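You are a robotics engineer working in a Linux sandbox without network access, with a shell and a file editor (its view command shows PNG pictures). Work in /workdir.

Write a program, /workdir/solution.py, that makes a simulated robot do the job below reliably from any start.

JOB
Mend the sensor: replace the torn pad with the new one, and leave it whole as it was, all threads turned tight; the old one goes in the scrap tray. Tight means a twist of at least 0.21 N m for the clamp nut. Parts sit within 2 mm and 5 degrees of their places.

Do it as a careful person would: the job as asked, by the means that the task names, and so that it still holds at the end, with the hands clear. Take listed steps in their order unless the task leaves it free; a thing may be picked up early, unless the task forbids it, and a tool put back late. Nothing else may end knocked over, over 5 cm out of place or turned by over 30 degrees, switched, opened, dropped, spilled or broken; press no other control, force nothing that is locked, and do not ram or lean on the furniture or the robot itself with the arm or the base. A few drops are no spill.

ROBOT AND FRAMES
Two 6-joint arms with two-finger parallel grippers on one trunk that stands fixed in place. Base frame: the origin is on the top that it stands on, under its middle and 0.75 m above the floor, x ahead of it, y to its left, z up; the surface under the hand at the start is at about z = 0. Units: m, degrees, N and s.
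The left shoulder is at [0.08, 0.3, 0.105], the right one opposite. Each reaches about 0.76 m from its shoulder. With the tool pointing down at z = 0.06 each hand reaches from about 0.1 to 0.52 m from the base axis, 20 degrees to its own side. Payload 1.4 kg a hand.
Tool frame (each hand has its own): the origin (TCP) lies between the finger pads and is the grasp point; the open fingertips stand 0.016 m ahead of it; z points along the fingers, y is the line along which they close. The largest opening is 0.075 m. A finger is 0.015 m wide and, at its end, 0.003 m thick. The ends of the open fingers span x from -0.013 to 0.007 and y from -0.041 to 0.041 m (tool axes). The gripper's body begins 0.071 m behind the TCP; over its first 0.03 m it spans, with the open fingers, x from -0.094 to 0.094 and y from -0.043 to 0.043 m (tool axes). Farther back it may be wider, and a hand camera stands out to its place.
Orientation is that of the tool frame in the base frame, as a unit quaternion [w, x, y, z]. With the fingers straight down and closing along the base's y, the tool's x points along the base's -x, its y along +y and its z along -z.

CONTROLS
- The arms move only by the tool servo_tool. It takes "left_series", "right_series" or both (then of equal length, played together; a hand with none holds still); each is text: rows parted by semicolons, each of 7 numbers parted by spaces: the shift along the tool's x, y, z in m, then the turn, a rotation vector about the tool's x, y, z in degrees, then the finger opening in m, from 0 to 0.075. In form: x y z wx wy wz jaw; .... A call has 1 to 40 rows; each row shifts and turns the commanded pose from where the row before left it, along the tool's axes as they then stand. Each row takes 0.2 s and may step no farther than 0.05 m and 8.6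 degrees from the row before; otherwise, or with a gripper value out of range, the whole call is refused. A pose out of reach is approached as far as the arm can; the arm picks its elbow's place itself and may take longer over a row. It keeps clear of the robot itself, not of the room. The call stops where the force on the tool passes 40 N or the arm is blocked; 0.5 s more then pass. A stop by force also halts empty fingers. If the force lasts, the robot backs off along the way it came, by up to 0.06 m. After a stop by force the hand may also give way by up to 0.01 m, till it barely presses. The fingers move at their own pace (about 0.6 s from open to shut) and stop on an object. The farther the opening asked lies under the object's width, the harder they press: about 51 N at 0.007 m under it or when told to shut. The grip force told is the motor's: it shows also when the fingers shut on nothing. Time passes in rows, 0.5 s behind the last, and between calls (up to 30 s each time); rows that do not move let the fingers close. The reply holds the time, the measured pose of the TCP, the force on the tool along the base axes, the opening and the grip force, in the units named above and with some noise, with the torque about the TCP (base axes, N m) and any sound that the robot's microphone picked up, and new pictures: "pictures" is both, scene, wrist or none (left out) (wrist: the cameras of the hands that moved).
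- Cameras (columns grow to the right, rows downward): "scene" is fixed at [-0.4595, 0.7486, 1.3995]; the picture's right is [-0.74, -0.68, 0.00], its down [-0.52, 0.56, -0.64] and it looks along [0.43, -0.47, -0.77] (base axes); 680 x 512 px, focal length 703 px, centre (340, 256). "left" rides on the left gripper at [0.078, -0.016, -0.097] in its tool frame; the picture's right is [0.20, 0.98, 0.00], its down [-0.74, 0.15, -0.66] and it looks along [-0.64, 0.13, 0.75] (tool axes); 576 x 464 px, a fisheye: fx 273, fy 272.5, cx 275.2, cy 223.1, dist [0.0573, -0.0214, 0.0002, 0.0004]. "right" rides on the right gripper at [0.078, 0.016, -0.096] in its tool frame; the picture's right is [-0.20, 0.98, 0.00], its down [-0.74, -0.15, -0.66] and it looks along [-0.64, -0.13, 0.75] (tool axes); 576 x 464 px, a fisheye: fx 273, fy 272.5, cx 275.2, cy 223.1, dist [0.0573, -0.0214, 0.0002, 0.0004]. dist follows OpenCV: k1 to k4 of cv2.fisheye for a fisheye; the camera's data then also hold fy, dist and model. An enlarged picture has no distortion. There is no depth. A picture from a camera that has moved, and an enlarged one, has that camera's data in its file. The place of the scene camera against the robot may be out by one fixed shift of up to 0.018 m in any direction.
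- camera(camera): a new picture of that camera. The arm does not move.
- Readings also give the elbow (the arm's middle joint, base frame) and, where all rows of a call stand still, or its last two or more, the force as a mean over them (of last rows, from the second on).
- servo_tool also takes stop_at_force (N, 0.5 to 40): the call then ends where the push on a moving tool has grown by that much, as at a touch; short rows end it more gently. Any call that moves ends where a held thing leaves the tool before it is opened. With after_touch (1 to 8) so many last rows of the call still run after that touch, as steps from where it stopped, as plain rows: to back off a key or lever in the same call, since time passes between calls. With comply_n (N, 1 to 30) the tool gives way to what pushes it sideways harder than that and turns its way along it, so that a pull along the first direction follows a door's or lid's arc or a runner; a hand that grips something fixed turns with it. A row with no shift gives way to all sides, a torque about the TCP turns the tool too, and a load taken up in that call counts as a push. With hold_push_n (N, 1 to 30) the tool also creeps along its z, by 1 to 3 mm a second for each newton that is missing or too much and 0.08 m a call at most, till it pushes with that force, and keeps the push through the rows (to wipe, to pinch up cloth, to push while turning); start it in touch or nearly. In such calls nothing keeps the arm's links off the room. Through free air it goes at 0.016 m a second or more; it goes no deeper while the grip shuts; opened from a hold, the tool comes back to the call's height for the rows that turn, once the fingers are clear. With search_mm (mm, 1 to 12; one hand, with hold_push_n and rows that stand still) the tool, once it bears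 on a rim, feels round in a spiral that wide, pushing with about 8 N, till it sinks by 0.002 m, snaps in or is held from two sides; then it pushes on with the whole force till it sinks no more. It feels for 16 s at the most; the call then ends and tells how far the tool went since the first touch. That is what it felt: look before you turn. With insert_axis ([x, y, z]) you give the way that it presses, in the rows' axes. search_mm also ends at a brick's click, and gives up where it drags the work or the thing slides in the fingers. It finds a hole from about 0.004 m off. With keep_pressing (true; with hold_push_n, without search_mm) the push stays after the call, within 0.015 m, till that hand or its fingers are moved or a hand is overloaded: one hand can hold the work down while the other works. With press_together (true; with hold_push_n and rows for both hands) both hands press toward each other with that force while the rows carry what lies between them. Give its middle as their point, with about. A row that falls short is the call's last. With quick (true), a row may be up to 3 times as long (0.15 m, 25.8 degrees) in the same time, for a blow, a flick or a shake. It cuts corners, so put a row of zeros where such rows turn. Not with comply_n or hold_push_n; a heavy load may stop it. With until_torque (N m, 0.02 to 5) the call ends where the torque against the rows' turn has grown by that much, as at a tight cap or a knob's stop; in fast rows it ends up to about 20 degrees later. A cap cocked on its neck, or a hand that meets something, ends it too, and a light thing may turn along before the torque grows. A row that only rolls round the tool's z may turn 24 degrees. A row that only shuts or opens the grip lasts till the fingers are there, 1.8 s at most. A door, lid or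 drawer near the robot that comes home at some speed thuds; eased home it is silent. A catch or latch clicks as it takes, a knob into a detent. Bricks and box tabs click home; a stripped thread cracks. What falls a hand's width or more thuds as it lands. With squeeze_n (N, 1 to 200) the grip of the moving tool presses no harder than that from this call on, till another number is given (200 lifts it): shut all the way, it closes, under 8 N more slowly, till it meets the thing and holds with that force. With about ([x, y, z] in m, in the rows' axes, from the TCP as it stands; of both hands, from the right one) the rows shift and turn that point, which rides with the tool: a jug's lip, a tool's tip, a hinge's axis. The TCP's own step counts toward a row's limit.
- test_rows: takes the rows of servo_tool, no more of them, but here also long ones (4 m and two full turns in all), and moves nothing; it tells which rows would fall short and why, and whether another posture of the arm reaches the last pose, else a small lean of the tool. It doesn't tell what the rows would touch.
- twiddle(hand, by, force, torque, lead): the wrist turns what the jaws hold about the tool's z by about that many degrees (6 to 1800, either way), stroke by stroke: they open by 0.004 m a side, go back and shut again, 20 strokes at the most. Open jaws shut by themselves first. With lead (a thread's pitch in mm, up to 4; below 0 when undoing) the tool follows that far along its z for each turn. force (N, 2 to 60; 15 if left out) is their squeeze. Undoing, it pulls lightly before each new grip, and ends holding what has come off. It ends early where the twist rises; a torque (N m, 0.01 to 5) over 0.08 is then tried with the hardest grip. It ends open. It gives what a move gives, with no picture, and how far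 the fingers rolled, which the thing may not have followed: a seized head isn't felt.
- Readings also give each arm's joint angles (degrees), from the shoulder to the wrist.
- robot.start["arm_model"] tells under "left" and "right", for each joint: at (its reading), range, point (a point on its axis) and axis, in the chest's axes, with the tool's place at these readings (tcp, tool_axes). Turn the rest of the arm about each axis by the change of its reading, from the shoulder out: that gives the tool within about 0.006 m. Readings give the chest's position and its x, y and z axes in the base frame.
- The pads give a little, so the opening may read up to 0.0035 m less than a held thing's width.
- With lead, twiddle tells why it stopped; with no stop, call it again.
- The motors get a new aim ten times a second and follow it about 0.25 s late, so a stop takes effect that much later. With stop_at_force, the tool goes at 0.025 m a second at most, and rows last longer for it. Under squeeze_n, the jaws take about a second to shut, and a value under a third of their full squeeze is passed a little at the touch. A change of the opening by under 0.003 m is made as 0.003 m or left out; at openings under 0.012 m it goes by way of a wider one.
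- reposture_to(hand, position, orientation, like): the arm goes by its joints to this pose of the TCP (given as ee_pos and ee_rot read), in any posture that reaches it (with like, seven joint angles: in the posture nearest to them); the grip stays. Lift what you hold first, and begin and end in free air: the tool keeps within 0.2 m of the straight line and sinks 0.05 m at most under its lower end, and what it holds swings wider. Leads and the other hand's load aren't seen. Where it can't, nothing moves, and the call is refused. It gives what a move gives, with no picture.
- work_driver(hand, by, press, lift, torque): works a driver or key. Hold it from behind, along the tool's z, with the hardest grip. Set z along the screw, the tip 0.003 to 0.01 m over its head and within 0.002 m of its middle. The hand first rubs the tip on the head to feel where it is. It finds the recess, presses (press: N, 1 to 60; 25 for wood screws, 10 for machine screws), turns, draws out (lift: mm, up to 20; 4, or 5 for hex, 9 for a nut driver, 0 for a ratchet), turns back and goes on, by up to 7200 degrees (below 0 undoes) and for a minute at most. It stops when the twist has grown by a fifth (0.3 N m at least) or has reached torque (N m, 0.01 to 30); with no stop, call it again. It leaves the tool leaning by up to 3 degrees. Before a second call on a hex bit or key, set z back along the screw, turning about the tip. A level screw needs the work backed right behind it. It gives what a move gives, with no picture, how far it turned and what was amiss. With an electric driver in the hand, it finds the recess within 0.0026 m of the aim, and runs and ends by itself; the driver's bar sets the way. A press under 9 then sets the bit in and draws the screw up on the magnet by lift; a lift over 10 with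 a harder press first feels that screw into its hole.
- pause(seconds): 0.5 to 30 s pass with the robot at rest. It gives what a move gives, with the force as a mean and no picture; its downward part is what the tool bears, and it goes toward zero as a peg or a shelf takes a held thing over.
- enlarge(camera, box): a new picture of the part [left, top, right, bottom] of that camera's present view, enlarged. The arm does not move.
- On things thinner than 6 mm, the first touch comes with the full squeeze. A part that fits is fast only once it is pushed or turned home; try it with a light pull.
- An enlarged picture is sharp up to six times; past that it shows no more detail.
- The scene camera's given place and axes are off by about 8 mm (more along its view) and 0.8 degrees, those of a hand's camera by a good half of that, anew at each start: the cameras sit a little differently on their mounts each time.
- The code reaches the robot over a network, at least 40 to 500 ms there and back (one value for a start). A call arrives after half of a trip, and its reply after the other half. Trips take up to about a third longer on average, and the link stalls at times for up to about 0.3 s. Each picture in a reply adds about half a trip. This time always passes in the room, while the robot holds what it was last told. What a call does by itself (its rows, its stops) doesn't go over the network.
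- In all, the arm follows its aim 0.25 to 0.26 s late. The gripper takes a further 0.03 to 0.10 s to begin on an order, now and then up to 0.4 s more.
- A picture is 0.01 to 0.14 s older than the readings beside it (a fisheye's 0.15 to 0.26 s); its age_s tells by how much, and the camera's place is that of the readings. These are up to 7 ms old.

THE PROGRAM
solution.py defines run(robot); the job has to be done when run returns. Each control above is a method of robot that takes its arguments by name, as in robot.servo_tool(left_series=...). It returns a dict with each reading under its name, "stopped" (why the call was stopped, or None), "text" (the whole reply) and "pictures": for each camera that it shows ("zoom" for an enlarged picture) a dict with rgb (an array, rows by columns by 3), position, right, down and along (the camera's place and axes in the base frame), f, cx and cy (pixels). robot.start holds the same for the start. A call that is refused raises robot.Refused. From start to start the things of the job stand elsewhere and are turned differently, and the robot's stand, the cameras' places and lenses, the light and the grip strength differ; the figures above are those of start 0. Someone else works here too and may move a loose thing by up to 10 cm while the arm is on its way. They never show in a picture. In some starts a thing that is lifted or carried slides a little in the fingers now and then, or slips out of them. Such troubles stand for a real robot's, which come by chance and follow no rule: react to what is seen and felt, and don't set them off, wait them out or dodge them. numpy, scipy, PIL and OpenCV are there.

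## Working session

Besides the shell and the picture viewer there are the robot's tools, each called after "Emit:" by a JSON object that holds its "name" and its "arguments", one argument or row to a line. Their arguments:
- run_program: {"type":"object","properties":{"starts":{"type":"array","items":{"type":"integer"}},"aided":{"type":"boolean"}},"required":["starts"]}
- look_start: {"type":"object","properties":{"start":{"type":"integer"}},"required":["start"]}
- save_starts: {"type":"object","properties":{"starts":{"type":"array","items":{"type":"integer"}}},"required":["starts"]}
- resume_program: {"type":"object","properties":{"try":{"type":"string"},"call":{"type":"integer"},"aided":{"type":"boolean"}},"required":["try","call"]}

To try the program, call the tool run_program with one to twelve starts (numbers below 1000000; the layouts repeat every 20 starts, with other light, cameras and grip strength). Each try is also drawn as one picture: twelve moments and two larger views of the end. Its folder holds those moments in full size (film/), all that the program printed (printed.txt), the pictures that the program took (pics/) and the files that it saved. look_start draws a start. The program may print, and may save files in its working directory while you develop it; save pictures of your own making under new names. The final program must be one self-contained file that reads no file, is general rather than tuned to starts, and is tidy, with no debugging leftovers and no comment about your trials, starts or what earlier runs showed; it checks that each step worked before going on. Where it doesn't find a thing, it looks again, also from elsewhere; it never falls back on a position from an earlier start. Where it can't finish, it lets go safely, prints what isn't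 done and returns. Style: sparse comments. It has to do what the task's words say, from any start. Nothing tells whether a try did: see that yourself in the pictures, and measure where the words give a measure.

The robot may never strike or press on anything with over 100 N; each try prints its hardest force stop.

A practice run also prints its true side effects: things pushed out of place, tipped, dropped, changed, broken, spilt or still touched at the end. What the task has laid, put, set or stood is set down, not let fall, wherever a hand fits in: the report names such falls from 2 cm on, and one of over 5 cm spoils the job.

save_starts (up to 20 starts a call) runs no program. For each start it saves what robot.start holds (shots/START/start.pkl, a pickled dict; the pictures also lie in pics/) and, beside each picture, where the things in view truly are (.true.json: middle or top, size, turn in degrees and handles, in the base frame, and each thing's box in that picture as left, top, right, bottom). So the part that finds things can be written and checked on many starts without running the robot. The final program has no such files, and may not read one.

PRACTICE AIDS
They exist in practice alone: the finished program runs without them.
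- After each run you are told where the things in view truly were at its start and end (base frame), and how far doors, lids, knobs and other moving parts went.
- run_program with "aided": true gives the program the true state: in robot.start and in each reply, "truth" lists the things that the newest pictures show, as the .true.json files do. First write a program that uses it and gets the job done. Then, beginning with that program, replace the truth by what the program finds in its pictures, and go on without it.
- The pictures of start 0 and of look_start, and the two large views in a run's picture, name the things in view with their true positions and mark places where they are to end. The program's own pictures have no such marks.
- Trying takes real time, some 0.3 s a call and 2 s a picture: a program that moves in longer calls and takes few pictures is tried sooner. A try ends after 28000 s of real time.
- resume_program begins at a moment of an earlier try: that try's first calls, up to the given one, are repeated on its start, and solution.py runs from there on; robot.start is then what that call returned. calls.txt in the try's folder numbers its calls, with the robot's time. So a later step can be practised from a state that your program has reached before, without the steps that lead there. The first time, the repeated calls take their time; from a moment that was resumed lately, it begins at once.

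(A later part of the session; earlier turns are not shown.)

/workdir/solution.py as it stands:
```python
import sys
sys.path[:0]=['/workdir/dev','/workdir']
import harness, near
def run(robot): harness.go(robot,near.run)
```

```bash
cd /workdir && cp dev/sol_v13.py solution.py; for s in 201 204 206 209; do echo == $s; grep -n "MOVED\|not moved\|Looking again\|Gave up\|mended\|While\|Trace" runs/043_start$s/out.txt | cut -c1-200; done; tail -60 runs/043_start201/out.txt | cut -c1-200
```

```text
== 201
193: 350  618.9   === MOVED new pad [177.0 309.5 0.5 y29.5 t0.8]
194:Looking again: dev: moved
216:Looking again: the new pad is not where it was
258:Looking again: the clamp frame is not where it was
298: 523  862.9   === MOVED clamp nut [176.0 283.8 1.5 y-0.1 t0.9]
299:Looking again: dev: moved
307:Looking again: the clamp nut is not where it was
320:Looking again: the clamp nut slipped out of the fingers
340:Looking again: the clamp nut lies badly in the fingers
450: 737 1264.6   === MOVED clamp nut [108.1 -423.2 -0.4 y-60.3 t0.6]
451:Looking again: dev: moved
460:Looking again: the clamp nut is not where it was
476:Looking again: the clamp nut slipped out of the fingers
484:Gave up: the clamp nut is out of reach. Not done: stand up the clamp nut, tighten the clamp nut, check the work.
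== 204
197: 361  746.4   === MOVED new pad [186.9 300.7 -0.9 y29.1 t0.7]
198:Looking again: dev: moved
220:Looking again: the new pad is not where it was
237:Looking again: the new pad is not where it was
246:Looking again: the new pad is not where it was
255:Looking again: the new pad is not where it was
264:Looking again: the new pad is not where it was
314:Looking again: the left arm was stopped: out of reach
317:Looking again: the left arm was stopped: stopped in row 5 (left hand): the arm was blocked; the commanded pose is now the measured one
348:Looking again: the fingers did not close on the clamp nut
392:Looking again: the clamp nut lies badly in the fingers
419:Looking again: the clamp nut does not go in
440:Looking again: the clamp nut does not go in
461:Looking again: the clamp nut does not go in
485:Looking again: the clamp nut does not go in
512:Looking again: the clamp nut does not go in
618: 928 1782.0   === MOVED clamp nut [159.5 380.1 0.0 y-29.7 t1.6]
619:Looking again: dev: moved
627:Looking again: the clamp nut is not where it was
638:Looking again: the clamp nut is not where it was
661:Looking again: the clamp nut lies badly in the fingers
691:Looking again: the clamp nut does not go in
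786:The sensor is mended.
== 206
193: 345  591.5   === MOVED new pad [192.2 357.7 -2.9 y-150.2 t0.3]
194:Looking again: dev: moved
201:Looking again: the new pad is not where it was
242:Looking again: the clamp frame is not where it was
283:Looking again: the right arm was stopped: out of reach
294:Looking again: the clamp nut lies badly in the fingers
415: 654 1046.5   === MOVED clamp nut [161.5 -223.9 2.0 y-149.1 t0.7]
416:Looking again: dev: moved
424:Looking again: the clamp nut is not where it was
445:Looking again: the clamp nut lies badly in the fingers
556:The sensor is mended.
== 209
200:Looking again: the new pad is not where it was
245: 420  718.8   === MOVED clamp frame [80.7 -180.6 0.1 y-1.9 t2.3]
246:Looking again: dev: moved
254:Looking again: the clamp frame is not where it was
262:Looking again: the left arm was stopped: out of reach
268:Looking again: the left arm was stopped: out of reach
276:Looking again: the left hand met something
282:Looking again: the left arm was stopped: out of reach
290:Looking again: the left arm was stopped: out of reach
297:Looking again: the left arm was stopped: out of reach
303:Looking again: the left arm was stopped: out of reach
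309:Looking again: the left arm was stopped: out of reach
363: 585 1044.8   === MOVED clamp nut [155.9 336.0 -0.0 y-148.9 t2.3]
364:Looking again: dev: moved
372:Looking again: the clamp nut is not where it was
392:Looking again: the clamp nut lies badly in the fingers
510: 794 1431.6   === MOVED clamp nut [163.8 319.9 0.5 y-28.8 t1.6]
511:Looking again: dev: moved
519:Looking again: the clamp nut is not where it was
539:Looking again: the clamp nut lies badly in the fingers
643:The sensor is mended.
 691 1191.5   stroke left clamp nut- -10 ->  eng 6.00 at [287.5 5.1 79.5 y-61.3 t0.2] lag [-0.7 -1.   2.2 -0.1 -0.1 -1.2] w 26.2 F [ 1.5 -3.2  0.9] M [ 0.08 -0.1   0.06]
 692 1192.6   stroke left clamp nut- -20 ->  eng 6.00 at [287.8 5.2 79.5 y-71.0 t0.2] lag [-1.1 -1.1  2.2 -0.  -0.2 -1.6] w 26.2 F [ 0.6 -2.2  0.1] M [ 0.04 -0.24  0.11]
 693 1193.7   stroke left clamp nut- -30 ->  eng 6.00 at [287.2 4.9 79.5 y-80.8 t0.1] lag [-0.5 -0.8  2.2 -0.  -0.1 -1.7] w 26.2 F [-1.3  5.4 -0.2] M [-0.04 -0.17  0.17]
 694 1194.7   stroke left clamp nut- -34 ->  eng 6.00 at [287.4 4.9 79.7 y-84.7 t0.1] lag [-0.6 -0.8  2.  -0.  -0.1 -1.8] w 26.2 F [-0.2 -1.8  0.3] M [ 0.06 -0.06  0.23]
 695 1195.8   stroke left clamp nut- -38 ->  eng 6.00 at [287.3 5.0 79.7 y-87.9 t0.2] lag [-0.6 -0.9  1.9 -0.1 -0.2 -2.6] w 26.2 F [ 3.1 -5.9  2.9] M [0.04 0.14 0.33]
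 696 1196.9   stroke left clamp nut- -42 ->  eng 6.00 at [287.3 4.9 79.8 y-91.8 t0.3] lag [-0.5 -0.8  1.9 -0.2 -0.2 -2.7] w 26.2 F [ 3.1 -6.6  3.5] M [0.06 0.19 0.38]
 697 1198.5   stroke left clamp nut- -46 ->  eng 6.00 at [287.4 4.5 79.8 y-96.1 t0.1] lag [-0.7 -0.4  1.8  0.  -0.1 -2.5] w 26.2 F [-2.2  0.5  1. ] M [-0.05 -0.06  0.29]
 698 1199.6   stroke left clamp nut- -50 ->  eng 6.00 at [287.3 4.5 79.8 y-99.1 t0.2] lag [-0.5 -0.4  1.8 -0.1 -0.1 -3.4] w 26.2 F [ 3.  -4.7  4.3] M [-0.16 -0.09  0.48]
 702 1203.8   see l sensor 6 q 0.86 n 452 innov [ 2.3 -2.8  0.5  0.4  0.1 -0. ] [276.4 51.3 0.5 y105.1 t0.5] cpu 0.2
 703 1203.8   see l clamp nut- 8 q 0.87 n 146 innov [-0.2  0.2 -0.4  0.4 -0.2 -0. ] [286.5 3.9 55.1 y105.1 t0.4] cpu 0.1
 703 1203.8  inspect left clamp nut- -> True 
 703 1203.8 fasten clamp nut+
 703 1203.8  hand_for clamp nut+ -> left 
 703 1203.8  insert clamp nut+ (left)
 703 1203.8   plan clamp nut+ (right) (..) -> (right,[182.5 -20.5 20.6 y-28.0 t165.5],0.0275) 
 703 1203.8   take clamp nut+ right [182.5 -20.5 20.6 y-28.0 t165.5] 0.0275
 708 1219.8    see r clamp nut+ 8 q 0.93 n 154 innov [-1.1  1.8 -1.9 -0.2  0.6 -0. ] [178.8 -16.5 -1.3 y-30.7 t0.5] cpu 0.2
 710 1222.2    see r clamp nut+ 8 q 0.95 n 159 innov [ 0.4 -0.2  0.   0.3  0.3 -0. ] [179.0 -16.7 -1.3 y-30.7 t0.4] cpu 0.2
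 716 1230.2    settle [182.7 -18.9 18.7 y-29.1 t164.6] 0.0008 ->  at [181.9 -17.8 20.4 y-30.6 t16.0] lag [ 2.6 -3.1 -4.1 -1.3 -0.5 -0.6] w 43.4 F [-2.7 -3.5  7.5] M [ 0.16 -0.6  -0.16]
 717 1231.5    grip 24.0 at [181.9 -18.4 19.4 y-30.7 t15.8] lag [ 2.6 -2.6 -3.1 -1.  -0.4 -0.5] w 26.9 F [-0.4  0.4  4.5] M [-0.02 -0.09  0.07]
 732 1254.4   feel -1 0.035 -> True at [109.6 -426.1 20.2 y-60.2 t15.8] lag [ 0.7 -2.9 -3.5 -0.6  0.1  0.3] w 26.9 F [ 1.3 -2.4 10.7] M [-0.13 -0.01 -0.01]
 732 1254.4   release right
 737 1264.6   === MOVED clamp nut [108.1 -423.2 -0.4 y-60.3 t0.6]
Looking again: dev: moved
 737 1264.6 fasten clamp nut+
 737 1264.6  hand_for clamp nut+ -> left 
 737 1264.6  insert clamp nut+ (left)
 737 1264.6   plan clamp nut+ (left) (..) ->  
 737 1264.6   plan clamp nut+ (left,right) -> (right,[136.6 -501.4 19.0 y0.0 t180.0],0.0275) 
 737 1264.6   take clamp nut+ right [136.6 -501.4 19.0 y0.0 t180.0] 0.0275
 740 1269.6    see r clamp nut+ 8 q 0.06 n 9 NONE  cpu 4.3
 741 1269.6    see r clamp nut+ 20 q 0.04 n 7 NONE  cpu 3.0
Looking again: the clamp nut is not where it was
 741 1269.6  find clamp nut+ [ 0.14 -0.5 ]
 745 1281.1   see r clamp nut+ 12 q 0.99 n 139 innov [-0.8  0.6 -0.9 -0.   0.3  0. ] [107.3 -420.7 0.3 y-0.0 t0.9] cpu 0.4
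 747 1296.5   see r clamp nut+ 12 q 0.92 n 152 innov [ 0.8 -1.3 -0.8 -0.6 -0.2  0. ] [108.2 -422.2 -0.5 y-0.0 t1.5] cpu 0.4
 747 1296.5 fasten clamp nut+
 747 1296.5  hand_for clamp nut+ -> left 
 747 1296.5  insert clamp nut+ (left)
 747 1296.5   plan clamp nut+ (left) (..) ->  
 747 1296.5   plan clamp nut+ (left,right) -> (right,[106.2 -425.2 19.6 y-126.0 t166.3],0.0275) 
 747 1296.5   take clamp nut+ right [106.2 -425.2 19.6 y-126.0 t166.3] 0.0275
 750 1302.8    see r clamp nut+ 8 q 0.89 n 146 innov [ 1.4  2.2 -0.8  0.4  0.6 -0. ] [109.4 -419.9 -1.3 y-0.0 t1.3] cpu 0.2
 752 1305.2    see r clamp nut+ 8 q 0.81 n 131 innov [-0.1 -0.2 -0.3  0.2 -0.1  0. ] [109.3 -420.1 -1.6 y-0.0 t1.0] cpu 3.9
 755 1313.7    settle [107.4 -423.4 18.4 y-119.2 t166.0] 0.0008 ->  at [106.9 -423.4 18.0 y-119.8 t13.9] lag [ 1.2 -0.1 -0.8 -0.5 -0.4 -1. ] w 45.1 F [-0.3 -3.   0.2] M [0.05 0.01 0.07]
 756 1314.8    grip 24.0 at [106.8 -423.4 18.0 y-120.3 t13.6] lag [ 1.3 -0.1 -0.8 -0.1 -0.4 -0.6] w 26.9 F [ 0.  -3.6  0.2] M [0.03 0.07 0.09]
 756 1314.8   park right (left,right)
 756 1314.8    set_down right (0.171,-0.069,0)
Looking again: the clamp nut slipped out of the fingers
 757 1317.5  find clamp nut+ [ 0.11 -0.42]
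 761 1322.8   see r clamp nut+ 12 q 0.42 n 77 NONE  cpu 4.2
 762 1322.8   see r clamp nut+ 12 q 0.41 n 73 NONE  cpu 3.9
 763 1322.8   see r clamp nut+ 12 q 0.81 n 70 innov [  8.9   2.9  -3.  -20.3  46.6   0. ] [94.3 -418.1 11.0 y128.9 t88.1] cpu 3.8
 765 1352.0   see r clamp nut+ 12 q 0.83 n 150 innov [ 0.3  0.2 -2.8 -0.2  1.5  0. ] [96.3 -420.1 10.9 y128.8 t89.5] cpu 3.7
 765 1352.0 set_aside clamp nut+
 765 1352.0  plan clamp nut+ (left,right) ->  
Gave up: the clamp nut is out of reach. Not done: stand up the clamp nut, tighten the clamp nut, check the work.
 765 1352.0 leave
 768 1363.1 END
real 1596 s
```

```bash
cd /workdir && sed -n 197,350p runs/043_start204/out.txt | cut -c1-190
```

```text
 361  746.4   === MOVED new pad [186.9 300.7 -0.9 y29.1 t0.7]
Looking again: dev: moved
 361  746.4 set_aside clamp nut-
 361  746.4  plan clamp nut- (left,right) -> (left,[255.9 317.3 16.8 y-43.3 t178.8],0.0275) 
 361  746.4  find_room left (left) clamp nut-
 363  751.0  plan clamp nut- (left,right) -> (left,[255.9 317.3 16.8 y-43.3 t178.8],0.0275) 
 363  751.0  take clamp nut- left [255.9 317.3 16.8 y-43.3 t178.8] 0.0275
 366  757.9   see l clamp nut- 8 q 0.91 n 158 innov [ 0.1 -1.6  0.6 -0.2 -0.4  0. ] [254.9 316.0 -1.6 y-30.0 t0.8] cpu 0.3
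 368  761.0   see l clamp nut- 8 q 0.73 n 159 innov [ 0.7 -1.3  0.1 -0.2 -0.   0. ] [254.9 314.5 -1.5 y-30.0 t0.9] cpu 0.2
 373  769.6   settle [255.2 314.4 17.5 y15.6 t179.1] 0.0008 ->  at [255.5 314.9 17.2 y-30.0 t0.8] lag [-1.3 -3.1 -0.2 -0.2 -0.   0.8] w 43.8 F [-1.7  0.7  0.8] M [ 0.05 -0.03 -0.04]
 374  770.9   grip 24.0 at [255.4 314.8 17.2 y-30.0 t0.8] lag [-1.2 -3.  -0.2 -0.2 -0.   0.8] w 27.2 F [-0.2 -0.8  0.4] M [ 0.04 -0.02  0.  ]
 374  770.9  park left (left)
 374  770.9   set_down left (0.3255,0.1095,0)
 378  779.3    see l clamp nut- 4 q 0.89 n 98 innov [ 0.2  0.7 -0.4 -0.1 -0.2  0. ] [324.2 109.2 38.2 y-60.6 t0.5] cpu 2.7
 390  799.7    feel -1 0.035 -> True at [323.7 107.7 15.7 y-60.7 t0.3] lag [ 1.5  1.9 -2.6  0.2 -0.4  0.8] w 27.2 F [-1.2 -0.4  8. ] M [-0.08 -0.02 -0.08]
 390  799.7    release left
 394  805.1    see l clamp nut- 8 q 0.96 n 162 innov [-0.6 -0.4  1.6  0.   0.1 -0. ] [323.2 107.9 -1.8 y-60.8 t0.4] cpu 0.2
 394  805.1 fit new pad
 394  805.1  insert new pad (left,right)
 394  805.1   plan new pad (left,right) ([230.1 170.3 43.0 y78.7 t0.0],[230.1 170.3 43.0 y-101.3 t0.0]) -> (left,[269.4 298.1 25.0 y0.0 t180.0],0.03) 
 394  805.1   take new pad left [269.4 298.1 25.0 y0.0 t180.0] 0.03
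 398  816.4    see l new pad 8  NONE  cpu 0.1
 399  816.4    see l new pad 20  NONE  cpu 0.1
Looking again: the new pad is not where it was
 399  816.4  find new pad [0.27 0.3 ]
 403  822.4   see l new pad 50  NONE  cpu 0.1
 404  822.4   see l new pad 50  NONE  cpu 0.1
 405  822.4   see l new pad 50  NONE  cpu 0.1
 406  822.4   see l new pad 50  NONE  cpu 0.1
 407  822.4   see l new pad 50  NONE  cpu 0.1
 408  822.4   see l new pad 50  NONE  cpu 0.1
 409  822.4   see l new pad 50 q 0.90 n 122 innov [-1.1 -1.4 -0.6  3.6 -0.7 -2.8] [220.2 184.0 67.7 y27.8 t168.3] cpu 0.3
 411  861.2   see l new pad 12 q 0.75 n 108 NONE  cpu 11.3
 413  876.9   see l new pad 12 q 0.60 n 105 NONE  cpu 9.4
 414  876.9   see l new pad 50 q 0.30 n 68 NONE  cpu 9.2
 415  876.9   see l new pad 50  innov [ 15.8 131.6 -34.  -24.3 -73.7  25. ] [191.5 296.6 0.0 y28.7 t0.6] cpu 0.1
 417  901.1   see l new pad 12  innov [-0.6  5.5  1.   1.2  1.3  0.6] [187.7 301.3 1.0 y29.3 t1.6] cpu 0.1
 418  901.1    see l sensor 6 q 0.93 n 404 innov [ 3.   3.3 -0.3  0.9  0.1  0. ] [226.6 174.0 -0.3 y78.7 t0.9] cpu 0.1
 419  901.1    see l new pad 8  NONE  cpu 0.1
 420  901.1    see l new pad 20  NONE  cpu 0.1
Looking again: the new pad is not where it was
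 420  901.1  find new pad [0.19 0.3 ]
 423  906.0   see l new pad 50  NONE  cpu 0.1
 424  906.0   see l new pad 50  NONE  cpu 0.1
 425  906.0   see l new pad 50  NONE  cpu 0.1
 426  906.0   see l new pad 50  innov [42.5  9.9 -8.3  0.1  0.1 17.1] [191.2 298.2 -0.3 y29.2 t0.2] cpu 0.1
 427  906.0    see l sensor 6 q 0.93 n 413 innov [ 0.2  0.4 -0.3  0.2 -0.  -0. ] [229.6 170.6 -0.3 y78.7 t0.2] cpu 0.1
 428  906.0    see l new pad 8  NONE  cpu 0.1
 429  906.0    see l new pad 20  NONE  cpu 0.1
Looking again: the new pad is not where it was
 429  906.0  find new pad [0.19 0.3 ]
 432  913.4   see l new pad 50  NONE  cpu 0.1
 433  913.4   see l new pad 50  NONE  cpu 0.1
 434  913.4   see l new pad 50  NONE  cpu 0.1
 435  913.4   see l new pad 50  innov [43.2 10.5 -8.2  0.  -0.3 17.8] [191.7 297.2 -0.2 y29.0 t0.3] cpu 0.1
 436  913.4    see l sensor 6 q 0.94 n 414 innov [-0.9  0.4  0.2 -0.1  0.  -0.2] [229.6 169.5 0.2 y78.5 t0.1] cpu 0.1
 437  913.4    see l new pad 8  NONE  cpu 0.1
 438  913.4    see l new pad 20  NONE  cpu 0.1
Looking again: the new pad is not where it was
 438  913.4  find new pad [0.19 0.3 ]
 441  920.9   see l new pad 50  NONE  cpu 0.1
 442  920.9   see l new pad 50  NONE  cpu 0.1
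 443  920.9   see l new pad 50  NONE  cpu 0.1
 444  920.9   see l new pad 50  innov [43.8 10.6 -8.  -0.2 -0.2 18.9] [191.8 297.4 0.0 y29.2 t0.3] cpu 0.1
 445  920.9    see l sensor 6 q 0.94 n 413 innov [-0.4 -0.2  0.5 -0.1  0.1 -0. ] [230.2 169.8 0.5 y78.7 t0.2] cpu 0.1
 446  920.9    see l new pad 8  NONE  cpu 0.1
 447  920.9    see l new pad 20  NONE  cpu 0.1
Looking again: the new pad is not where it was
 447  920.9  find new pad [0.19 0.3 ]
 450  928.4   see l new pad 50  NONE  cpu 0.1
 451  928.4   see l new pad 50  NONE  cpu 0.1
 452  928.4   see l new pad 50  NONE  cpu 0.1
 453  928.4   see l new pad 50  innov [43.5 11.  -8.2 -0.1 -0.2 18.8] [191.7 298.0 -0.2 y29.3 t0.2] cpu 0.1
 454  928.4    see l sensor 6 q 0.93 n 410 innov [ 0.3 -0.2 -0.1 -0.   0.   0.1] [230.3 170.5 -0.1 y78.8 t0.0] cpu 0.1
 455  928.4    see l new pad 8  innov [-0.2 -0.1 -0.1 -0.1  0.2 -0. ] [191.6 297.8 -0.3 y29.3 t0.2] cpu 0.1
 455  928.4   inspect left new pad -> False 
 455  928.4 fit new pad
 455  928.4  insert new pad (left,right)
 455  928.4   plan new pad (left,right) ([230.1 170.3 43.0 y78.7 t0.0],[230.1 170.3 43.0 y-101.3 t0.0]) -> (left,[196.8 300.8 25.7 y30.3 t158.0],0.03) 
 455  928.4   take new pad left [196.8 300.8 25.7 y30.3 t158.0] 0.03
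 458  939.3    see l new pad 8  innov [-2.7  1.2  0.5  0.2  0.3 -0.3] [188.5 297.6 0.1 y29.0 t0.3] cpu 0.1
 460  942.1    see l new pad 8  innov [-0.  -0.1  0.   0.2  0.3  0.1] [188.5 297.5 0.2 y29.1 t0.6] cpu 0.1
 462  946.6    settle [194.0 300.5 26.2 y28.2 t157.4] 0.0008 ->  at [193.7 300.4 26.8 y28.9 t22.8] lag [ 0.9  1.2 -1.7  0.7 -0.2  0.7] w 48.0 F [-1.4 -0.8  0.5] M [-0.06  0.02 -0.02]
 463  948.2    grip 26.8 at [193.5 300.2 26.1 y29.0 t23.0] lag [ 1.   1.4 -1.   0.6 -0.5  0.6] w 29.1 F [-1.8 -0.2 -0.9] M [-0.07  0.02 -0.02]
 467  956.9   see l new pad 4  innov [ 0.1  0.  -0.1  0.  -0.1  0.1] [230.2 172.8 80.2 y78.2 t0.8] cpu 0.1
 468  956.9   see l sensor 6 q 0.98 n 303 innov [-2.7 -2.   0.7 -0.7  0.4  0.2] [232.0 166.7 0.7 y78.9 t0.8] cpu 0.1
 470  960.9   see l new pad 4  innov [ 0.   0.  -0.  -0.  -0.1 -0. ] [229.6 171.3 54.0 y77.9 t0.7] cpu 0.1
 471  960.9   see l sensor 6 q 0.98 n 330 innov [-0.2  0.5 -1.1  0.2 -0.  -0.1] [229.4 170.3 -1.1 y78.6 t0.2] cpu 0.1
 472  965.1   close_in [231.2 175.5 77.1 y77.3 t157.4] ->  at [231.5 175.9 76.9 y79.7 t22.4] lag [ 0.  -0.9  0.6 -0.8 -0.2 -0.3] w 29.1 F [2.8 0.  1.2] M [0.11 0.04 0.03]
 473  965.1   see l new pad 4  innov [-0.  -0.   0.1  0.2  0.1  0. ] [230.4 170.6 50.9 y79.9 t0.4] cpu 0.1
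 474  965.1   see l sensor 6 q 0.98 n 315 innov [ 0.8 -0.4  0.4 -0.3  0.   0.3] [230.9 170.9 0.4 y79.0 t0.3] cpu 0.1
 475  969.5   close_in [231.1 175.5 77.0 y78.0 t157.6] ->  at [231.0 175.8 78.2 y78.7 t22.4] lag [ 0.2 -1.2 -0.6 -0.9 -0.2 -0.5] w 29.1 F [-0.5 -1.4  2.1] M [0.07 0.01 0.06]
 476  969.5   see l new pad 4  innov [ 0.  0. -0. -0. -0. -0.] [229.9 170.6 52.2 y78.9 t0.1] cpu 0.1
 477  969.5   see l sensor 6 q 0.98 n 332 innov [-0.5  0.5  0.5 -0.  -0.2  0.1] [229.6 170.1 0.5 y78.8 t0.2] cpu 0.1
 478  973.7   close_in [231.1 175.5 77.1 y77.8 t157.6] ->  at [231.4 174.9 76.5 y78.2 t22.6] lag [-0.1 -0.6 -0.  -0.8 -0.4 -0.2] w 29.1 F [ 0.  -0.1  1.3] M [0.05 0.02 0.06]
 479  973.7   see l new pad 4  innov [ 0.   0.  -0.  -0.1 -0.1 -0. ] [230.3 169.6 50.4 y78.4 t0.1] cpu 0.1
 480  973.7   see l sensor 6 q 0.98 n 313 innov [-0.   0.1 -0.6  0.2  0.2 -0.2] [229.8 170.2 -0.6 y78.5 t0.3] cpu 0.1
 481  978.0   close_in [231.2 175.5 77.1 y77.5 t157.5] ->  at [231.3 175.6 78.3 y78.6 t22.3] lag [-0.2 -0.6 -1.2 -1.  -0.4 -0.3] w 29.1 F [ 0.7 -2.1  2.1] M [0.08 0.06 0.09]
 482  978.0   see l new pad 4  innov [-0. -0.  0. -0. -0. -0.] [230.2 170.4 52.2 y78.8 t0.3] cpu 0.1
 483  978.0   see l sensor 6 q 0.98 n 318 innov [ 0.2 -0.2 -0.1  0.  -0.   0.1] [230.3 170.5 -0.1 y78.8 t0.0] cpu 0.2
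 490  989.5   feel -1 0.0125 0.0015 -> True at [230.9 175.0 69.2 y78.4 t23.1] lag [-0.1 -0.2 -2.6 -0.2 -0.8 -0. ] w 29.1 F [-0.2  0.7  5.5] M [ 0.21 -0.05  0.1 ]
 491  989.5   see l new pad 4  innov [-0.   0.  -0.  -0.1 -0.2 -0. ] [229.7 169.6 43.2 y78.5 t0.4] cpu 0.1
 492  989.5   see l sensor 6 q 0.97 n 309 innov [-0.3  0.5 -0.  -0.  -0.1 -0.1] [229.5 170.2 -0.0 y78.6 t0.1] cpu 0.1
 492  989.5  release left
 496  996.6   see l sensor 6 q 0.99 n 421 innov [-0.4  0.2  0.4  0.1  0.1 -0.1] [229.7 169.9 0.3 y78.6 t0.1] cpu 0.2
 497  996.6   see l new pad 8  innov [-0.4 -0.3  0.2 -0.  -0.1 -0.1] [230.3 169.8 43.2 y78.7 t0.1] cpu 0.2
 497  996.6  inspect left new pad -> True 
 497  996.6 fit clamp frame
 497  996.6  insert clamp frame (left,right)
 497  996.6   plan clamp frame (left,right) ([230.1 170.3 47.5 y78.7 t0.0]) -> (left,[199.8 424.9 18.2 y-26.5 t171.3],0.054) 
 497  996.6   plan clamp frame (left) ([101.1 402.4 0.0 y150.0 t0.0],[101.1 402.4 0.0 y-30.0 t0.0]) ->  
 497  996.6   plan clamp frame (left) (..) -> (left,[203.0 423.0 18.6 y-29.1 t157.3],0.054) 
 497  996.6   take clamp frame left [203.0 423.0 18.6 y-29.1 t157.3] 0.054
 501 1014.6    see l clamp frame 8 q 1.00 n 241 innov [ 0.6  0.7  1.3  0.5  1.4 -0. ] [198.4 426.6 1.3 y-30.7 t2.0] cpu 0.1
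 503 1017.5    see l clamp frame 8 q 1.00 n 241 innov [ 1.  -0.3 -0.1 -0.  -0.1 -0.2] [199.1 425.8 1.2 y-30.8 t2.0] cpu 0.1
 506 1023.5    settle [204.8 422.4 19.6 y-31.3 t156.1] 0.0008 ->  at [204.2 422.3 19.7 y-31.1 t23.9] lag [ 0.6 -0.2 -1.   1.  -0.4  0.6] w 71.0 F [-2.1  0.2  0.2] M [-0.05  0.03 -0.01]
 507 1024.8    grip 50.0 at [204.0 422.3 19.7 y-30.9 t24.0] lag [ 0.8 -0.2 -1.   0.9 -0.4  0.5] w 53.8 F [1.3 0.2 0.9] M [-0.16 -0.01  0.  ]
Looking again: the left arm was stopped: out of reach
 511 1037.0 fit clamp frame
 511 1037.0  insert clamp frame (left,right)
Looking again: the left arm was stopped: stopped in row 5 (left hand): the arm was blocked; the commanded pose is now the measured one
 513 1040.8 fit clamp frame
 513 1040.8  insert clamp frame (left,right)
 517 1054.0   see l clamp frame 4 q 0.99 n 192 innov [ 0.3 -0.6  0.9 -0.6  1.4  0. ] [229.4 170.6 78.3 y77.7 t0.8] cpu 0.1
 518 1054.0   see l sensor 6 q 0.97 n 87 innov [ 0.4 -1.2 -0.6  0.1  0.1  0.3] [231.2 170.4 -0.6 y79.0 t0.1] cpu 0.1
 520 1057.5   see l clamp frame 4 q 1.00 n 194 innov [ 0.   0.   0.1 -0.2  0.2  0. ] [228.9 167.7 72.2 y77.8 t0.5] cpu 0.1
 521 1057.5   see l sensor 6 q 0.98 n 87 innov [-0.6  0.6 -0.5  0.   0.  -0.4] [229.4 169.8 -0.5 y78.3 t0.0] cpu 0.1
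 522 1061.9   close_in [231.1 174.9 85.8 y74.6 t159.5] ->  at [232.1 176.6 84.2 y79.5 t19.5] lag [-0.3 -0.2  1.4 -0.8 -0.6  0.3] w 53.8 F [-1.4 -0.8 -1.8] M [0.08 0.03 0.02]
 523 1061.9   see l clamp frame 4 q 0.99 n 193 innov [-0. -0. -0.  0. -0. -0.] [231.0 172.2 66.3 y79.4 t1.2] cpu 0.1
 524 1061.9   see l sensor 6 q 0.96 n 107 innov [ 0.8 -0.2  0.8 -0.1 -0.2  0.4] [230.6 171.2 0.8 y79.1 t0.2] cpu 0.1
 525 1066.2   close_in [231.0 174.9 85.8 y74.7 t159.5] ->  at [231.1 175.6 86.0 y78.9 t20.3] lag [-0.3 -0.9  1.2 -0.9 -0.2  0. ] w 53.8 F [-0.3 -0.5  1.6] M [0.07 0.04 0.05]
 526 1066.2   see l clamp frame 4 q 1.00 n 194 innov [ 0. -0.  0.  0. -0. -0.] [230.3 171.0 68.2 y79.0 t0.4] cpu 0.1
 527 1066.2   see l sensor 6 q 0.98 n 106 innov [-0.3 -0.2  0.2  0.  -0.  -0.1] [230.2 170.0 0.2 y78.6 t0.0] cpu 0.1
 528 1070.6   close_in [231.0 174.9 85.8 y74.9 t159.5] ->  at [231.2 174.8 84.9 y78.7 t20.3] lag [-0.5 -0.8  2.1 -1.2 -0.4  0.1] w 53.8 F [0.9 0.9 0.9] M [0.1  0.02 0.03]
 529 1070.6   see l clamp frame 4 q 1.00 n 194 innov [ 0.  0.  0. -0.  0.  0.] [230.1 170.3 67.1 y78.7 t0.2] cpu 0.1
 530 1070.6   see l sensor 6 q 0.96 n 107 innov [-0.4  0.4 -0.  -0.  -0.  -0. ] [229.6 170.1 -0.0 y78.7 t0.0] cpu 0.1
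 545 1093.0   feel -1 0.025 0.0015 -> True at [231.3 174.2 64.9 y78.6 t21.0] lag [-0.1  0.2 -0.4 -0.5 -0.6  0.2] w 53.8 F [0.6 1.6 6.5] M [ 0.25  0.09 -0.04]
 546 1093.0   see l clamp frame 4 q 0.93 n 181 innov [ 0.  -0.   0.1 -0.   0.  -0. ] [230.2 169.4 47.2 y78.5 t0.6] cpu 0.1
 547 1093.0   see l sensor 6 q 0.97 n 116 innov [-0.   0.3 -0.4  0.   0.  -0.3] [229.7 170.3 -0.4 y78.5 t0.0] cpu 0.1
 547 1093.0  release left
 551 1100.1   see l sensor 6 q 0.90 n 413 innov [-0.6 -0.9  0.3  0.6 -0.6  0.2] [230.4 170.2 0.3 y78.9 t0.8] cpu 0.2
 552 1100.1   see l clamp frame 8 q 0.95 n 229 innov [-0.  -0.1  0.5 -0.1  0.9  0.2] [230.1 170.2 48.0 y78.9 t0.9] cpu 0.1
 552 1100.1  inspect left clamp frame -> True 
 552 1100.1 fasten clamp nut-
 552 1100.1  hand_for clamp nut- -> left 
 552 1100.1  insert clamp nut- (left)
 552 1100.1   plan clamp nut- (left) (..) -> (left,[318.1 105.1 18.3 y-150.4 t158.4],0.0275) 
 552 1100.1   take clamp nut- left [318.1 105.1 18.3 y-150.4 t158.4] 0.0275
 556 1117.0    see l clamp nut- 8 q 0.95 n 155 innov [ 1.3  4.4  3.7 -0.5  0.2 -0. ] [327.6 109.0 1.9 y-60.8 t1.0] cpu 0.2
 558 1119.9    see l clamp nut- 8 q 0.97 n 160 innov [-0.7 -0.6 -0.2  0.  -0.4  0. ] [326.7 109.2 1.7 y-60.8 t0.9] cpu 0.2
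 560 1125.0    settle [321.7 106.5 21.8 y-151.9 t158.9] 0.0008 ->  at [322.8 107.2 39.0 y-151.7 t21.6] lag [-1.7 -0.2  1.6 -0.3  0.4  1. ] w 44.5 F [-4.5 -7.  22.4] M [0.   1.72 0.46]
Looking again: the fingers did not close on the clamp nut
 562 1129.0  find clamp nut- [0.33 0.11]
 566 1137.1   see l clamp nut- 12 q 0.93 n 156 innov [ 1.8 -0.2 -5.2 -0.2 -2.3  0. ] [323.8 110.6 -0.4 y0.0 t0.8] cpu 0.4
```

```bash
cd /workdir && sed -n 392,540p runs/043_start204/out.txt | grep -v "see l sensor\|see r sensor" | cut -c1-200
```

```text
Looking again: the clamp nut lies badly in the fingers
 637 1271.1 fasten clamp nut-
 637 1271.1  hand_for clamp nut- -> left 
 637 1271.1  insert clamp nut- (left)
 637 1271.1   plan clamp nut- (left) (..) -> (left,[266.3 310.4 16.9 y-42.2 t179.3],0.0275) 
 637 1271.1   take clamp nut- left [266.3 310.4 16.9 y-42.2 t179.3] 0.0275
 641 1285.4    see l clamp nut- 8 q 0.91 n 152 innov [-1.2 -3.9  0.3 -0.9 -0.5  0. ] [269.2 313.6 -1.8 y149.3 t1.7] cpu 0.2
 643 1288.6    see l clamp nut- 8 q 0.72 n 157 innov [-0.3  0.4  0.3 -0.3 -0.2 -0. ] [269.3 313.2 -1.5 y149.3 t2.0] cpu 0.2
 649 1298.8    settle [269.4 312.5 17.5 y-76.7 t178.0] 0.0008 ->  at [269.5 312.9 17.3 y-90.8 t2.2] lag [ 0.8  0.3  0.7 -0.1 -0.3  1. ] w 44.8 F [ 1.   0.  -1.3] M [ 0.05 -0.01 -0.07]
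 650 1300.2    grip 24.0 at [270.1 313.6 17.8 y-90.4 t1.9] lag [ 0.2 -0.4  0.2  0.2 -0.2  0.6] w 26.9 F [-1.8  0.5 -0.5] M [ 0.06  0.01 -0.04]
 654 1308.7   see l clamp nut- 4 q 0.68 n 102 innov [-1.1  0.5  0.5 -0.  -0.2  0. ] [221.7 125.6 82.4 y-162.0 t0.3] cpu 0.2
 657 1312.1   see l clamp nut- 4 q 0.99 n 106 innov [ 0.  -0.1  0.1 -0.  -0.1 -0. ] [219.7 126.0 71.4 y-161.9 t0.5] cpu 0.2
 659 1316.6   close_in [219.5 126.5 86.7 y55.2 t179.6] ->  at [220.6 126.4 88.1 y-40.1 t1.1] lag [ 0.2 -0.7 -1.2  0.1  0.2 -0.2] w 26.9 F [-0.4 -0.4  1.6] M [0.08 0.01 0.08]
 660 1316.6   see l clamp nut- 4 q 0.72 n 111 innov [-0.   0.  -0.   0.1 -0.  -0. ] [222.4 125.0 69.3 y-160.5 t0.7] cpu 0.2
 662 1321.0   close_in [219.5 126.5 86.8 y84.1 t179.5] ->  at [219.5 126.8 87.1 y-41.0 t0.5] lag [ 0.1 -1.  -1.5  0.2  0.2 -0.2] w 26.9 F [ 1.  -2.7  0.3] M [ 0.11 -0.02  0.03]
 663 1321.0   see l clamp nut- 4 q 1.00 n 107 innov [ 0.  -0.1  0.1 -0.  -0.1 -0. ] [221.1 125.5 68.4 y-161.3 t0.0] cpu 0.2
 669 1329.3   feel -1 0.011 0.0015 -> True at [219.4 126.6 81.4 y-41.1 t0.6] lag [ 0.  -0.8 -3.5  0.3  0.3 -0.1] w 26.9 F [ 1.  -1.6  7.2] M [-0.01 -0.04  0.09]
 670 1329.3   see l clamp nut- 4 q 0.98 n 105 innov [-0.   0.  -0.   0.1 -0.  -0. ] [221.0 125.2 62.7 y-161.4 t0.3] cpu 0.2
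 672 1335.3   wiggle [219.6 125.4 78.7 y140.5 t179.5] 0.0016 ->  at [219.2 127.1 81.3 y-42.2 t0.6] lag [ 0.4 -1.6 -3.   0.   0.2  1. ] w 26.9 F [-1.1  1.2  5.2] M [-0.07 -0.06 -0.02]
 673 1336.7   feel -1 0.011 0.0015 -> True at [219.5 127.6 81.1 y-42.2 t0.6] lag [ 0.  -2.2 -4.3 -0.   0.   1. ] w 26.9 F [-0.7 -0.4  8.2] M [-0.12 -0.09 -0.05]
 674 1336.7   see l clamp nut- 4 q 0.72 n 108 innov [ 0.2 -0.2  0.5  0.8  0.5  0. ] [221.0 126.3 62.8 y-162.5 t0.7] cpu 0.2
Looking again: the clamp nut does not go in
 675 1336.7 fasten clamp nut-
 675 1336.7  hand_for clamp nut- -> left 
 675 1336.7  insert clamp nut- (left)
 677 1341.7   see l clamp nut- 4 q 0.68 n 105 innov [-0.   0.1 -0.1  0.3  0.2  0. ] [222.7 123.8 80.8 y-162.0 t0.8] cpu 0.2
 680 1345.2   see l clamp nut- 4 q 0.97 n 103 innov [-0.   0.  -0.   0.1  0.1 -0. ] [221.1 124.9 73.3 y-162.1 t0.3] cpu 0.1
 682 1349.5   close_in [219.5 125.3 86.5 y-78.3 t178.8] ->  at [219.4 124.8 86.3 y-39.9 t1.2] lag [-0.  -0.3 -1.4  0.1  0.3 -0.2] w 26.9 F [ 0.  -1.6  0.9] M [ 0.06 -0.02  0.04]
 683 1349.5   see l clamp nut- 4 q 0.71 n 107 innov [-0.   0.1 -0.2  0.1  0.2  0. ] [221.0 123.6 67.6 y-160.2 t0.3] cpu 0.2
 685 1353.9   close_in [219.4 125.4 86.7 y-68.5 t178.6] ->  at [219.1 125.3 86.8 y-40.8 t1.3] lag [ 0.3 -0.1 -1.6  0.1  0.3 -0.4] w 26.9 F [-0.6  0.3  1.1] M [ 0.11 -0.03  0.06]
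 686 1353.9   see l clamp nut- 4 q 0.75 n 112 innov [-0.  -0.1  0.1  0.  -0.2 -0. ] [220.5 124.1 68.3 y-161.1 t0.2] cpu 0.2
 693 1363.9   feel -1 0.011 0.0015 -> True at [220.6 124.6 78.1 y-40.8 t1.0] lag [-1.   0.5 -1.8  0.4  0.4 -0.4] w 26.6 F [ 1.  -1.6  6.7] M [ 0.04 -0.1   0.07]
 694 1363.9   see l clamp nut- 4 q 0.72 n 107 innov [-0.7  0.8 -1.1 -0.9 -0.3 -0. ] [222.8 123.0 58.5 y-161.1 t0.6] cpu 0.1
 696 1370.0   wiggle [218.8 125.8 79.4 y-72.7 t179.3] 0.0016 ->  at [219.9 124.7 78.6 y-42.0 t0.2] lag [-1.1  1.1 -2.   0.5  0.2  0.7] w 26.6 F [-1.5  0.7  4.1] M [-0.06 -0.03  0.01]
 698 1372.7   feel -1 0.011 0.0015 -> True at [220.1 124.7 77.6 y-42.0 t0.0] lag [-1.3  1.1 -4.   0.6  0.4  0.7] w 26.6 F [ 3.5 -3.5 15.3] M [-0.03 -0.13 -0.02]
 699 1372.7   see l clamp nut- 4 q 0.71 n 105 innov [-0.   0.1  0.2 -0.8 -0.3 -0. ] [222.3 122.9 58.3 y-162.4 t0.5] cpu 0.2
Looking again: the clamp nut does not go in
 700 1372.7 fasten clamp nut-
 700 1372.7  hand_for clamp nut- -> left 
 700 1372.7  insert clamp nut- (left)
 702 1377.7   see l clamp nut- 4 q 0.98 n 102 innov [ 0.3 -0.4  0.2 -0.  -0.4  0. ] [220.3 123.8 78.6 y-162.2 t0.5] cpu 0.2
 705 1381.3   see l clamp nut- 4 q 0.72 n 107 innov [ 0.1 -0.   0.1 -0.2 -0.1 -0. ] [220.0 124.7 71.9 y-162.2 t0.6] cpu 0.2
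 707 1385.7   close_in [218.8 125.8 86.9 y16.9 t179.0] ->  at [220.4 126.1 88.0 y-39.8 t1.7] lag [-0.9 -0.7 -1.4  0.2  0.2 -0.2] w 26.6 F [-0.9 -0.6  1.2] M [ 0.07 -0.02  0.03]
 708 1385.7   see l clamp nut- 4 q 0.66 n 104 innov [-0. -0.  0.  0. -0. -0.] [222.6 124.5 69.2 y-160.1 t0.6] cpu 0.2
 710 1390.0   close_in [218.9 125.8 86.9 y19.2 t179.0] ->  at [218.5 125.6 86.6 y-40.9 t1.0] lag [-0.5 -0.6 -1.1 -0.   0.2 -0.3] w 26.6 F [-1.  -0.7  1.6] M [ 0.06 -0.03  0.07]
 711 1390.0   see l clamp nut- 4 q 0.97 n 101 innov [ 0.1 -0.   0.1 -0.1 -0.1  0. ] [220.4 124.1 67.8 y-161.2 t0.3] cpu 0.2
 717 1398.7   feel -1 0.011 0.0015 -> True at [218.3 126.1 81.4 y-40.9 t1.0] lag [-0.4 -1.1 -3.2 -0.1  0.1 -0.2] w 26.6 F [ 0.5 -1.2  9.8] M [-0.09 -0.14  0.02]
 718 1398.7   see l clamp nut- 4 q 0.98 n 105 innov [ 0.  -0.   0.  -0.1 -0.  -0. ] [220.2 124.7 62.6 y-161.3 t0.4] cpu 0.1
 720 1404.8   wiggle [218.4 125.2 79.2 y-3.0 t179.0] 0.0016 ->  at [218.0 126.5 81.7 y-42.0 t1.2] lag [ 0.4 -1.3 -3.1  0.4 -0.1  0.8] w 26.6 F [ 0.4 -0.9 11.5] M [-0.11 -0.15 -0.01]
 721 1406.2   feel -1 0.011 0.0015 -> True at [218.0 126.6 81.4 y-42.0 t1.2] lag [ 0.4 -1.4 -4.3  0.4 -0.1  0.8] w 26.6 F [ 0.6 -0.4 13.1] M [-0.1  -0.16 -0.04]
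 722 1406.2   see l clamp nut- 4 q 0.71 n 107 innov [ 0.  -0.1  0.1  0.1  0.   0. ] [219.8 124.9 62.8 y-162.3 t0.5] cpu 0.2
Looking again: the clamp nut does not go in
 723 1406.2 fasten clamp nut-
 723 1406.2  hand_for clamp nut- -> left 
 723 1406.2  insert clamp nut- (left)
 725 1410.4   see l clamp nut- 4 q 0.72 n 107 innov [-0.   0.  -0.1  0.   0.   0. ] [222.9 123.2 77.7 y-162.2 t0.8] cpu 0.2
 728 1413.9   see l clamp nut- 4 q 0.99 n 104 innov [-0.   0.  -0.   0.   0.1  0. ] [221.2 124.9 70.3 y-162.1 t0.6] cpu 0.2
 730 1418.3   close_in [220.8 126.4 86.8 y10.8 t179.0] ->  at [222.6 127.6 89.9 y-39.9 t1.7] lag [-0.4 -1.4 -2.   0.2  0.1 -0.3] w 26.6 F [-1.  -0.2  1.3] M [ 0.05 -0.01  0.03]
 731 1418.3   see l clamp nut- 4 q 0.97 n 101 innov [-0.  -0.   0.  -0.1 -0.   0. ] [224.8 126.2 71.2 y-160.2 t0.7] cpu 0.2
 733 1422.5   close_in [220.8 126.4 86.7 y1.2 t178.9] ->  at [221.3 126.0 86.1 y-40.9 t1.3] lag [-0.8 -1.  -1.4  0.   0.4 -0.3] w 26.6 F [-0.6 -0.6  1.5] M [ 0.05 -0.03  0.05]
 734 1422.5   see l clamp nut- 4 q 0.98 n 103 innov [-0.   0.  -0.   0.1 -0.   0. ] [223.4 124.4 67.3 y-161.3 t0.2] cpu 0.2
 736 1427.0   close_in [220.8 126.4 86.8 y11.4 t178.9] ->  at [220.7 126.5 86.5 y-40.9 t0.8] lag [-0.7 -1.1 -1.1 -0.1  0.1 -0.3] w 26.6 F [ 0.9 -1.8  1.3] M [ 0.08 -0.04  0.03]
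 737 1427.0   see l clamp nut- 4 q 0.98 n 101 innov [ 0.1 -0.1  0.1 -0.1  0.   0. ] [222.5 125.1 67.8 y-161.2 t0.3] cpu 0.1
 743 1435.6   feel -1 0.011 0.0015 -> True at [220.7 126.8 81.0 y-40.9 t0.8] lag [-0.7 -1.4 -3.2  0.1  0.2 -0.2] w 26.6 F [ 2.7 -2.3 10.2] M [-0.02 -0.08  0.03]
 744 1435.6   see l clamp nut- 4 q 1.00 n 103 innov [ 0.  -0.   0.   0.1 -0.1 -0. ] [222.5 125.3 62.4 y-161.3 t0.3] cpu 0.1
 746 1441.6   wiggle [220.2 125.2 79.0 y3.2 t179.0] 0.0016 ->  at [220.2 126.4 81.8 y-42.2 t0.8] lag [-0.1 -1.1 -3.3 -0.2 -0.1  1. ] w 26.6 F [-1.4  2.4  5.6] M [-0.11 -0.1  -0.01]
 747 1443.0   feel -1 0.011 0.0015 -> True at [220.1 126.7 81.5 y-42.2 t0.8] lag [ 0.  -1.4 -4.5 -0.2 -0.1  1. ] w 26.6 F [ 2.1 -2.9 12.9] M [-0.14 -0.1  -0.06]
 748 1443.0   see l clamp nut- 4 q 1.00 n 105 innov [-0.   0.1 -0.1  0.1  0.1  0. ] [222.0 125.1 62.7 y-162.6 t0.1] cpu 0.2
Looking again: the clamp nut does not go in
 749 1443.0 fasten clamp nut-
 749 1443.0  hand_for clamp nut- -> left 
 749 1443.0  insert clamp nut- (left)
 751 1447.7   see l clamp nut- 4 q 0.97 n 102 innov [-0.  0. -0. -0.  0.  0.] [221.8 126.2 79.2 y-162.1 t0.3] cpu 0.2
 754 1451.1   see l clamp nut- 4 q 0.69 n 104 innov [ 0.  -0.   0.   0.2 -0.  -0. ] [220.9 126.0 72.1 y-162.1 t0.4] cpu 0.2
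 756 1455.5   close_in [218.8 127.8 86.8 y34.8 t179.1] ->  at [218.8 128.7 88.6 y-40.0 t1.5] lag [-0.2 -0.7 -2.4 -0.2  0.1 -0.1] w 26.6 F [-0.8  0.8  1.9] M [0.04 0.03 0.06]
 757 1455.5   see l clamp nut- 4 q 0.69 n 104 innov [-0.   0.  -0.  -0.2  0.   0. ] [221.0 127.4 69.8 y-160.3 t0.7] cpu 0.2
 759 1460.0   close_in [218.8 127.8 86.8 y16.9 t179.0] ->  at [219.0 128.3 86.2 y-40.9 t1.2] lag [-0.4 -1.3 -1.9 -0.1  0.3 -0.2] w 26.6 F [ 0.2 -1.4  1.2] M [0.06 0.   0.06]
 760 1460.0   see l clamp nut- 4 q 0.70 n 106 innov [ 0.1 -0.1  0.1  0.  -0.1  0. ] [220.9 126.8 67.6 y-161.2 t0.2] cpu 0.2
 762 1464.3   close_in [218.9 127.7 86.6 y22.1 t179.0] ->  at [219.2 127.1 86.2 y-40.9 t0.8] lag [-0.8 -0.6 -1.4  0.   0.  -0.2] w 26.6 F [ 0.7 -1.3  0. ] M [ 0.06 -0.01  0.05]
 763 1464.3   see l clamp nut- 4 q 0.72 n 108 innov [-0.  0. -0.  0.  0.  0.] [221.1 125.5 67.5 y-161.2 t0.3] cpu 0.1
 765 1468.5   close_in [218.9 127.8 86.7 y24.2 t179.0] ->  at [218.8 127.2 86.7 y-40.9 t1.2] lag [-0.6 -0.  -1.4 -0.3  0.2 -0.2] w 26.6 F [ 0.7 -0.5  2.3] M [ 0.05 -0.01  0.04]
 766 1468.5   see l clamp nut- 4 q 0.99 n 104 innov [-0.   0.  -0.1  0.   0.1 -0. ] [220.8 125.8 67.9 y-161.3 t0.5] cpu 0.2
 772 1476.9   feel -1 0.011 0.0015 -> True at [218.3 128.6 81.4 y-40.8 t1.1] lag [-0.2 -1.2 -3.5 -0.1  0.2 -0.2] w 26.6 F [ 1.9 -3.2 10.3] M [-0.06 -0.07  0.07]
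 773 1476.9   see l clamp nut- 4 q 0.98 n 103 innov [-0.   0.  -0.  -0.2 -0.  -0. ] [220.4 127.2 62.6 y-161.1 t0.3] cpu 0.1
 775 1482.9   wiggle [218.1 127.8 78.9 y-39.3 t179.1] 0.0016 ->  at [218.5 128.9 81.9 y-41.9 t1.2] lag [-0.4 -1.1 -3.5  0.4 -0.   0.7] w 26.6 F [-1.   0.4  6.8] M [-0.04 -0.15 -0.03]
 777 1485.6   feel -1 0.011 0.0015 -> True at [218.1 129.3 80.8 y-41.8 t1.2] lag [ 0.  -1.6 -5.4  0.5 -0.2  0.6] w 26.9 F [ 1.6 -2.2 16.1] M [-0.12 -0.12  0.  ]
 778 1485.6   see l clamp nut- 4 q 0.97 n 101 innov [ 0.3 -0.3  0.8  0.9  0.5  0. ] [219.8 127.5 62.8 y-162.1 t1.5] cpu 0.2
Looking again: the clamp nut does not go in
 779 1485.6 fasten clamp nut-
 779 1485.6  hand_for clamp nut- -> left 
 779 1485.6  insert clamp nut- (left)
 781 1490.3   see l clamp nut- 4 q 0.75 n 111 innov [0.  0.  0.  0.5 0.3 0. ] [222.1 123.0 79.7 y-162.0 t1.1] cpu 0.2
 784 1493.5   see l clamp nut- 4 q 1.00 n 105 innov [-0.1  0.1 -0.2  0.3  0.2  0. ] [221.7 124.6 72.8 y-161.8 t0.8] cpu 0.2
 786 1497.7   close_in [220.0 125.4 86.2 y-72.3 t178.8] ->  at [220.9 125.4 86.8 y-40.3 t1.5] lag [-0.9 -0.8 -2.   0.1  0.3 -0.2] w 26.6 F [ 0.  -0.4  0.8] M [ 0.08 -0.07  0.02]
 787 1497.7   see l clamp nut- 4 q 0.68 n 104 innov [-0.  -0.  -0.   0.3 -0.   0. ] [222.8 124.2 68.5 y-160.6 t0.7] cpu 0.2
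 789 1502.0   close_in [219.9 125.4 86.3 y-80.8 t178.6] ->  at [220.1 126.0 86.7 y-40.9 t1.8] lag [-1.1 -1.4 -2.5 -0.2  0.  -0.2] w 26.6 F [0.  0.1 1.7] M [ 0.1  -0.07  0.02]
 790 1502.0   see l clamp nut- 4 q 0.97 n 99 innov [-0.  0. -0.  0. -0.  0.] [221.7 124.7 68.4 y-161.3 t0.4] cpu 0.2
 797 1512.2   feel -1 0.011 0.0015 -> True at [219.5 123.9 77.5 y-41.2 t1.6] lag [-0.5  0.2 -3.   0.   0.   0. ] w 26.6 F [ 2.2 -0.8  6.4] M [-0.03  0.03  0.03]
 798 1512.2   see l clamp nut- 4 q 0.97 n 103 innov [-0.4  0.4 -0.7 -0.5 -0.2  0. ] [221.6 122.4 58.4 y-161.5 t0.8] cpu 0.2
 799 1512.2  start_thread clamp nut- left
 800 1517.3   stroke left clamp nut- -110 ->  eng 0.32 at [225.6 124.0 78.7 y-156.9 t1.5] lag [-4.5  1.2 -3.5  0.6  1.3 -0.4] w 26.9 F [ 2.5 -2.1  6.9] M [-0.03  0.08  0.07]
 803 1521.5    feel 1 0.007 -> True at [224.3 124.1 79.7 y-157.5 t0.7] lag [-3.2  1.1  1.5  0.6  0.2  0.2] w 26.6 F [ -0.7   2.2 -12.6] M [ 0.16 -0.12  0.04]
 804 1522.8   comes_off left clamp nut- -> False 
 804 1522.8  do_up clamp nut- left
 806 1529.9   stroke left clamp nut- 110 ->  eng 0.32 at [223.4 125.1 84.5 y61.6 t0.3] lag [-2.3  0.  -0.8  0.1  0.3  1.1] w 45.8 F [ 2.  -1.9  1. ] M [ 0.   -0.04 -0.06]
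 809 1534.4   settle [221.1 125.2 80.2 y0.0 t180.0] 0.0012 2 ->  at [220.1 125.0 80.2 y62.7 t0.2] lag [ 0.5 -1.5 -1.   0.1 -0.5  0.8] w 45.8 F [0.6 0.4 0.3] M [ 0.03  0.05 -0.04]
 810 1535.7   grip 25.0 at [222.0 124.1 80.5 y62.9 t0.5] lag [-1.4 -0.6 -1.4  0.4 -0.   0.6] w 27.2 F [2.7 0.  1.2] M [-0.04 -0.01 -0.03]
 811 1540.9   stroke left clamp nut- -110 ->  eng 0.94 at [223.0 124.6 80.6 y-156.6 t0.7] lag [-2.   0.6 -2.1  0.6  0.4 -0.8] w 27.2 F [ 2.2 -1.8  3.1] M [-0.11  0.02  0.05]
 813 1547.4   stroke left clamp nut- 110 ->  eng 0.94 at [222.6 126.1 83.5 y61.2 t0.4] lag [-1.5 -0.9 -0.4  0.2  0.3  1.4] w 46.1 F [ 3.1 -2.2  1.2] M [ 0.03 -0.05 -0.03]
```

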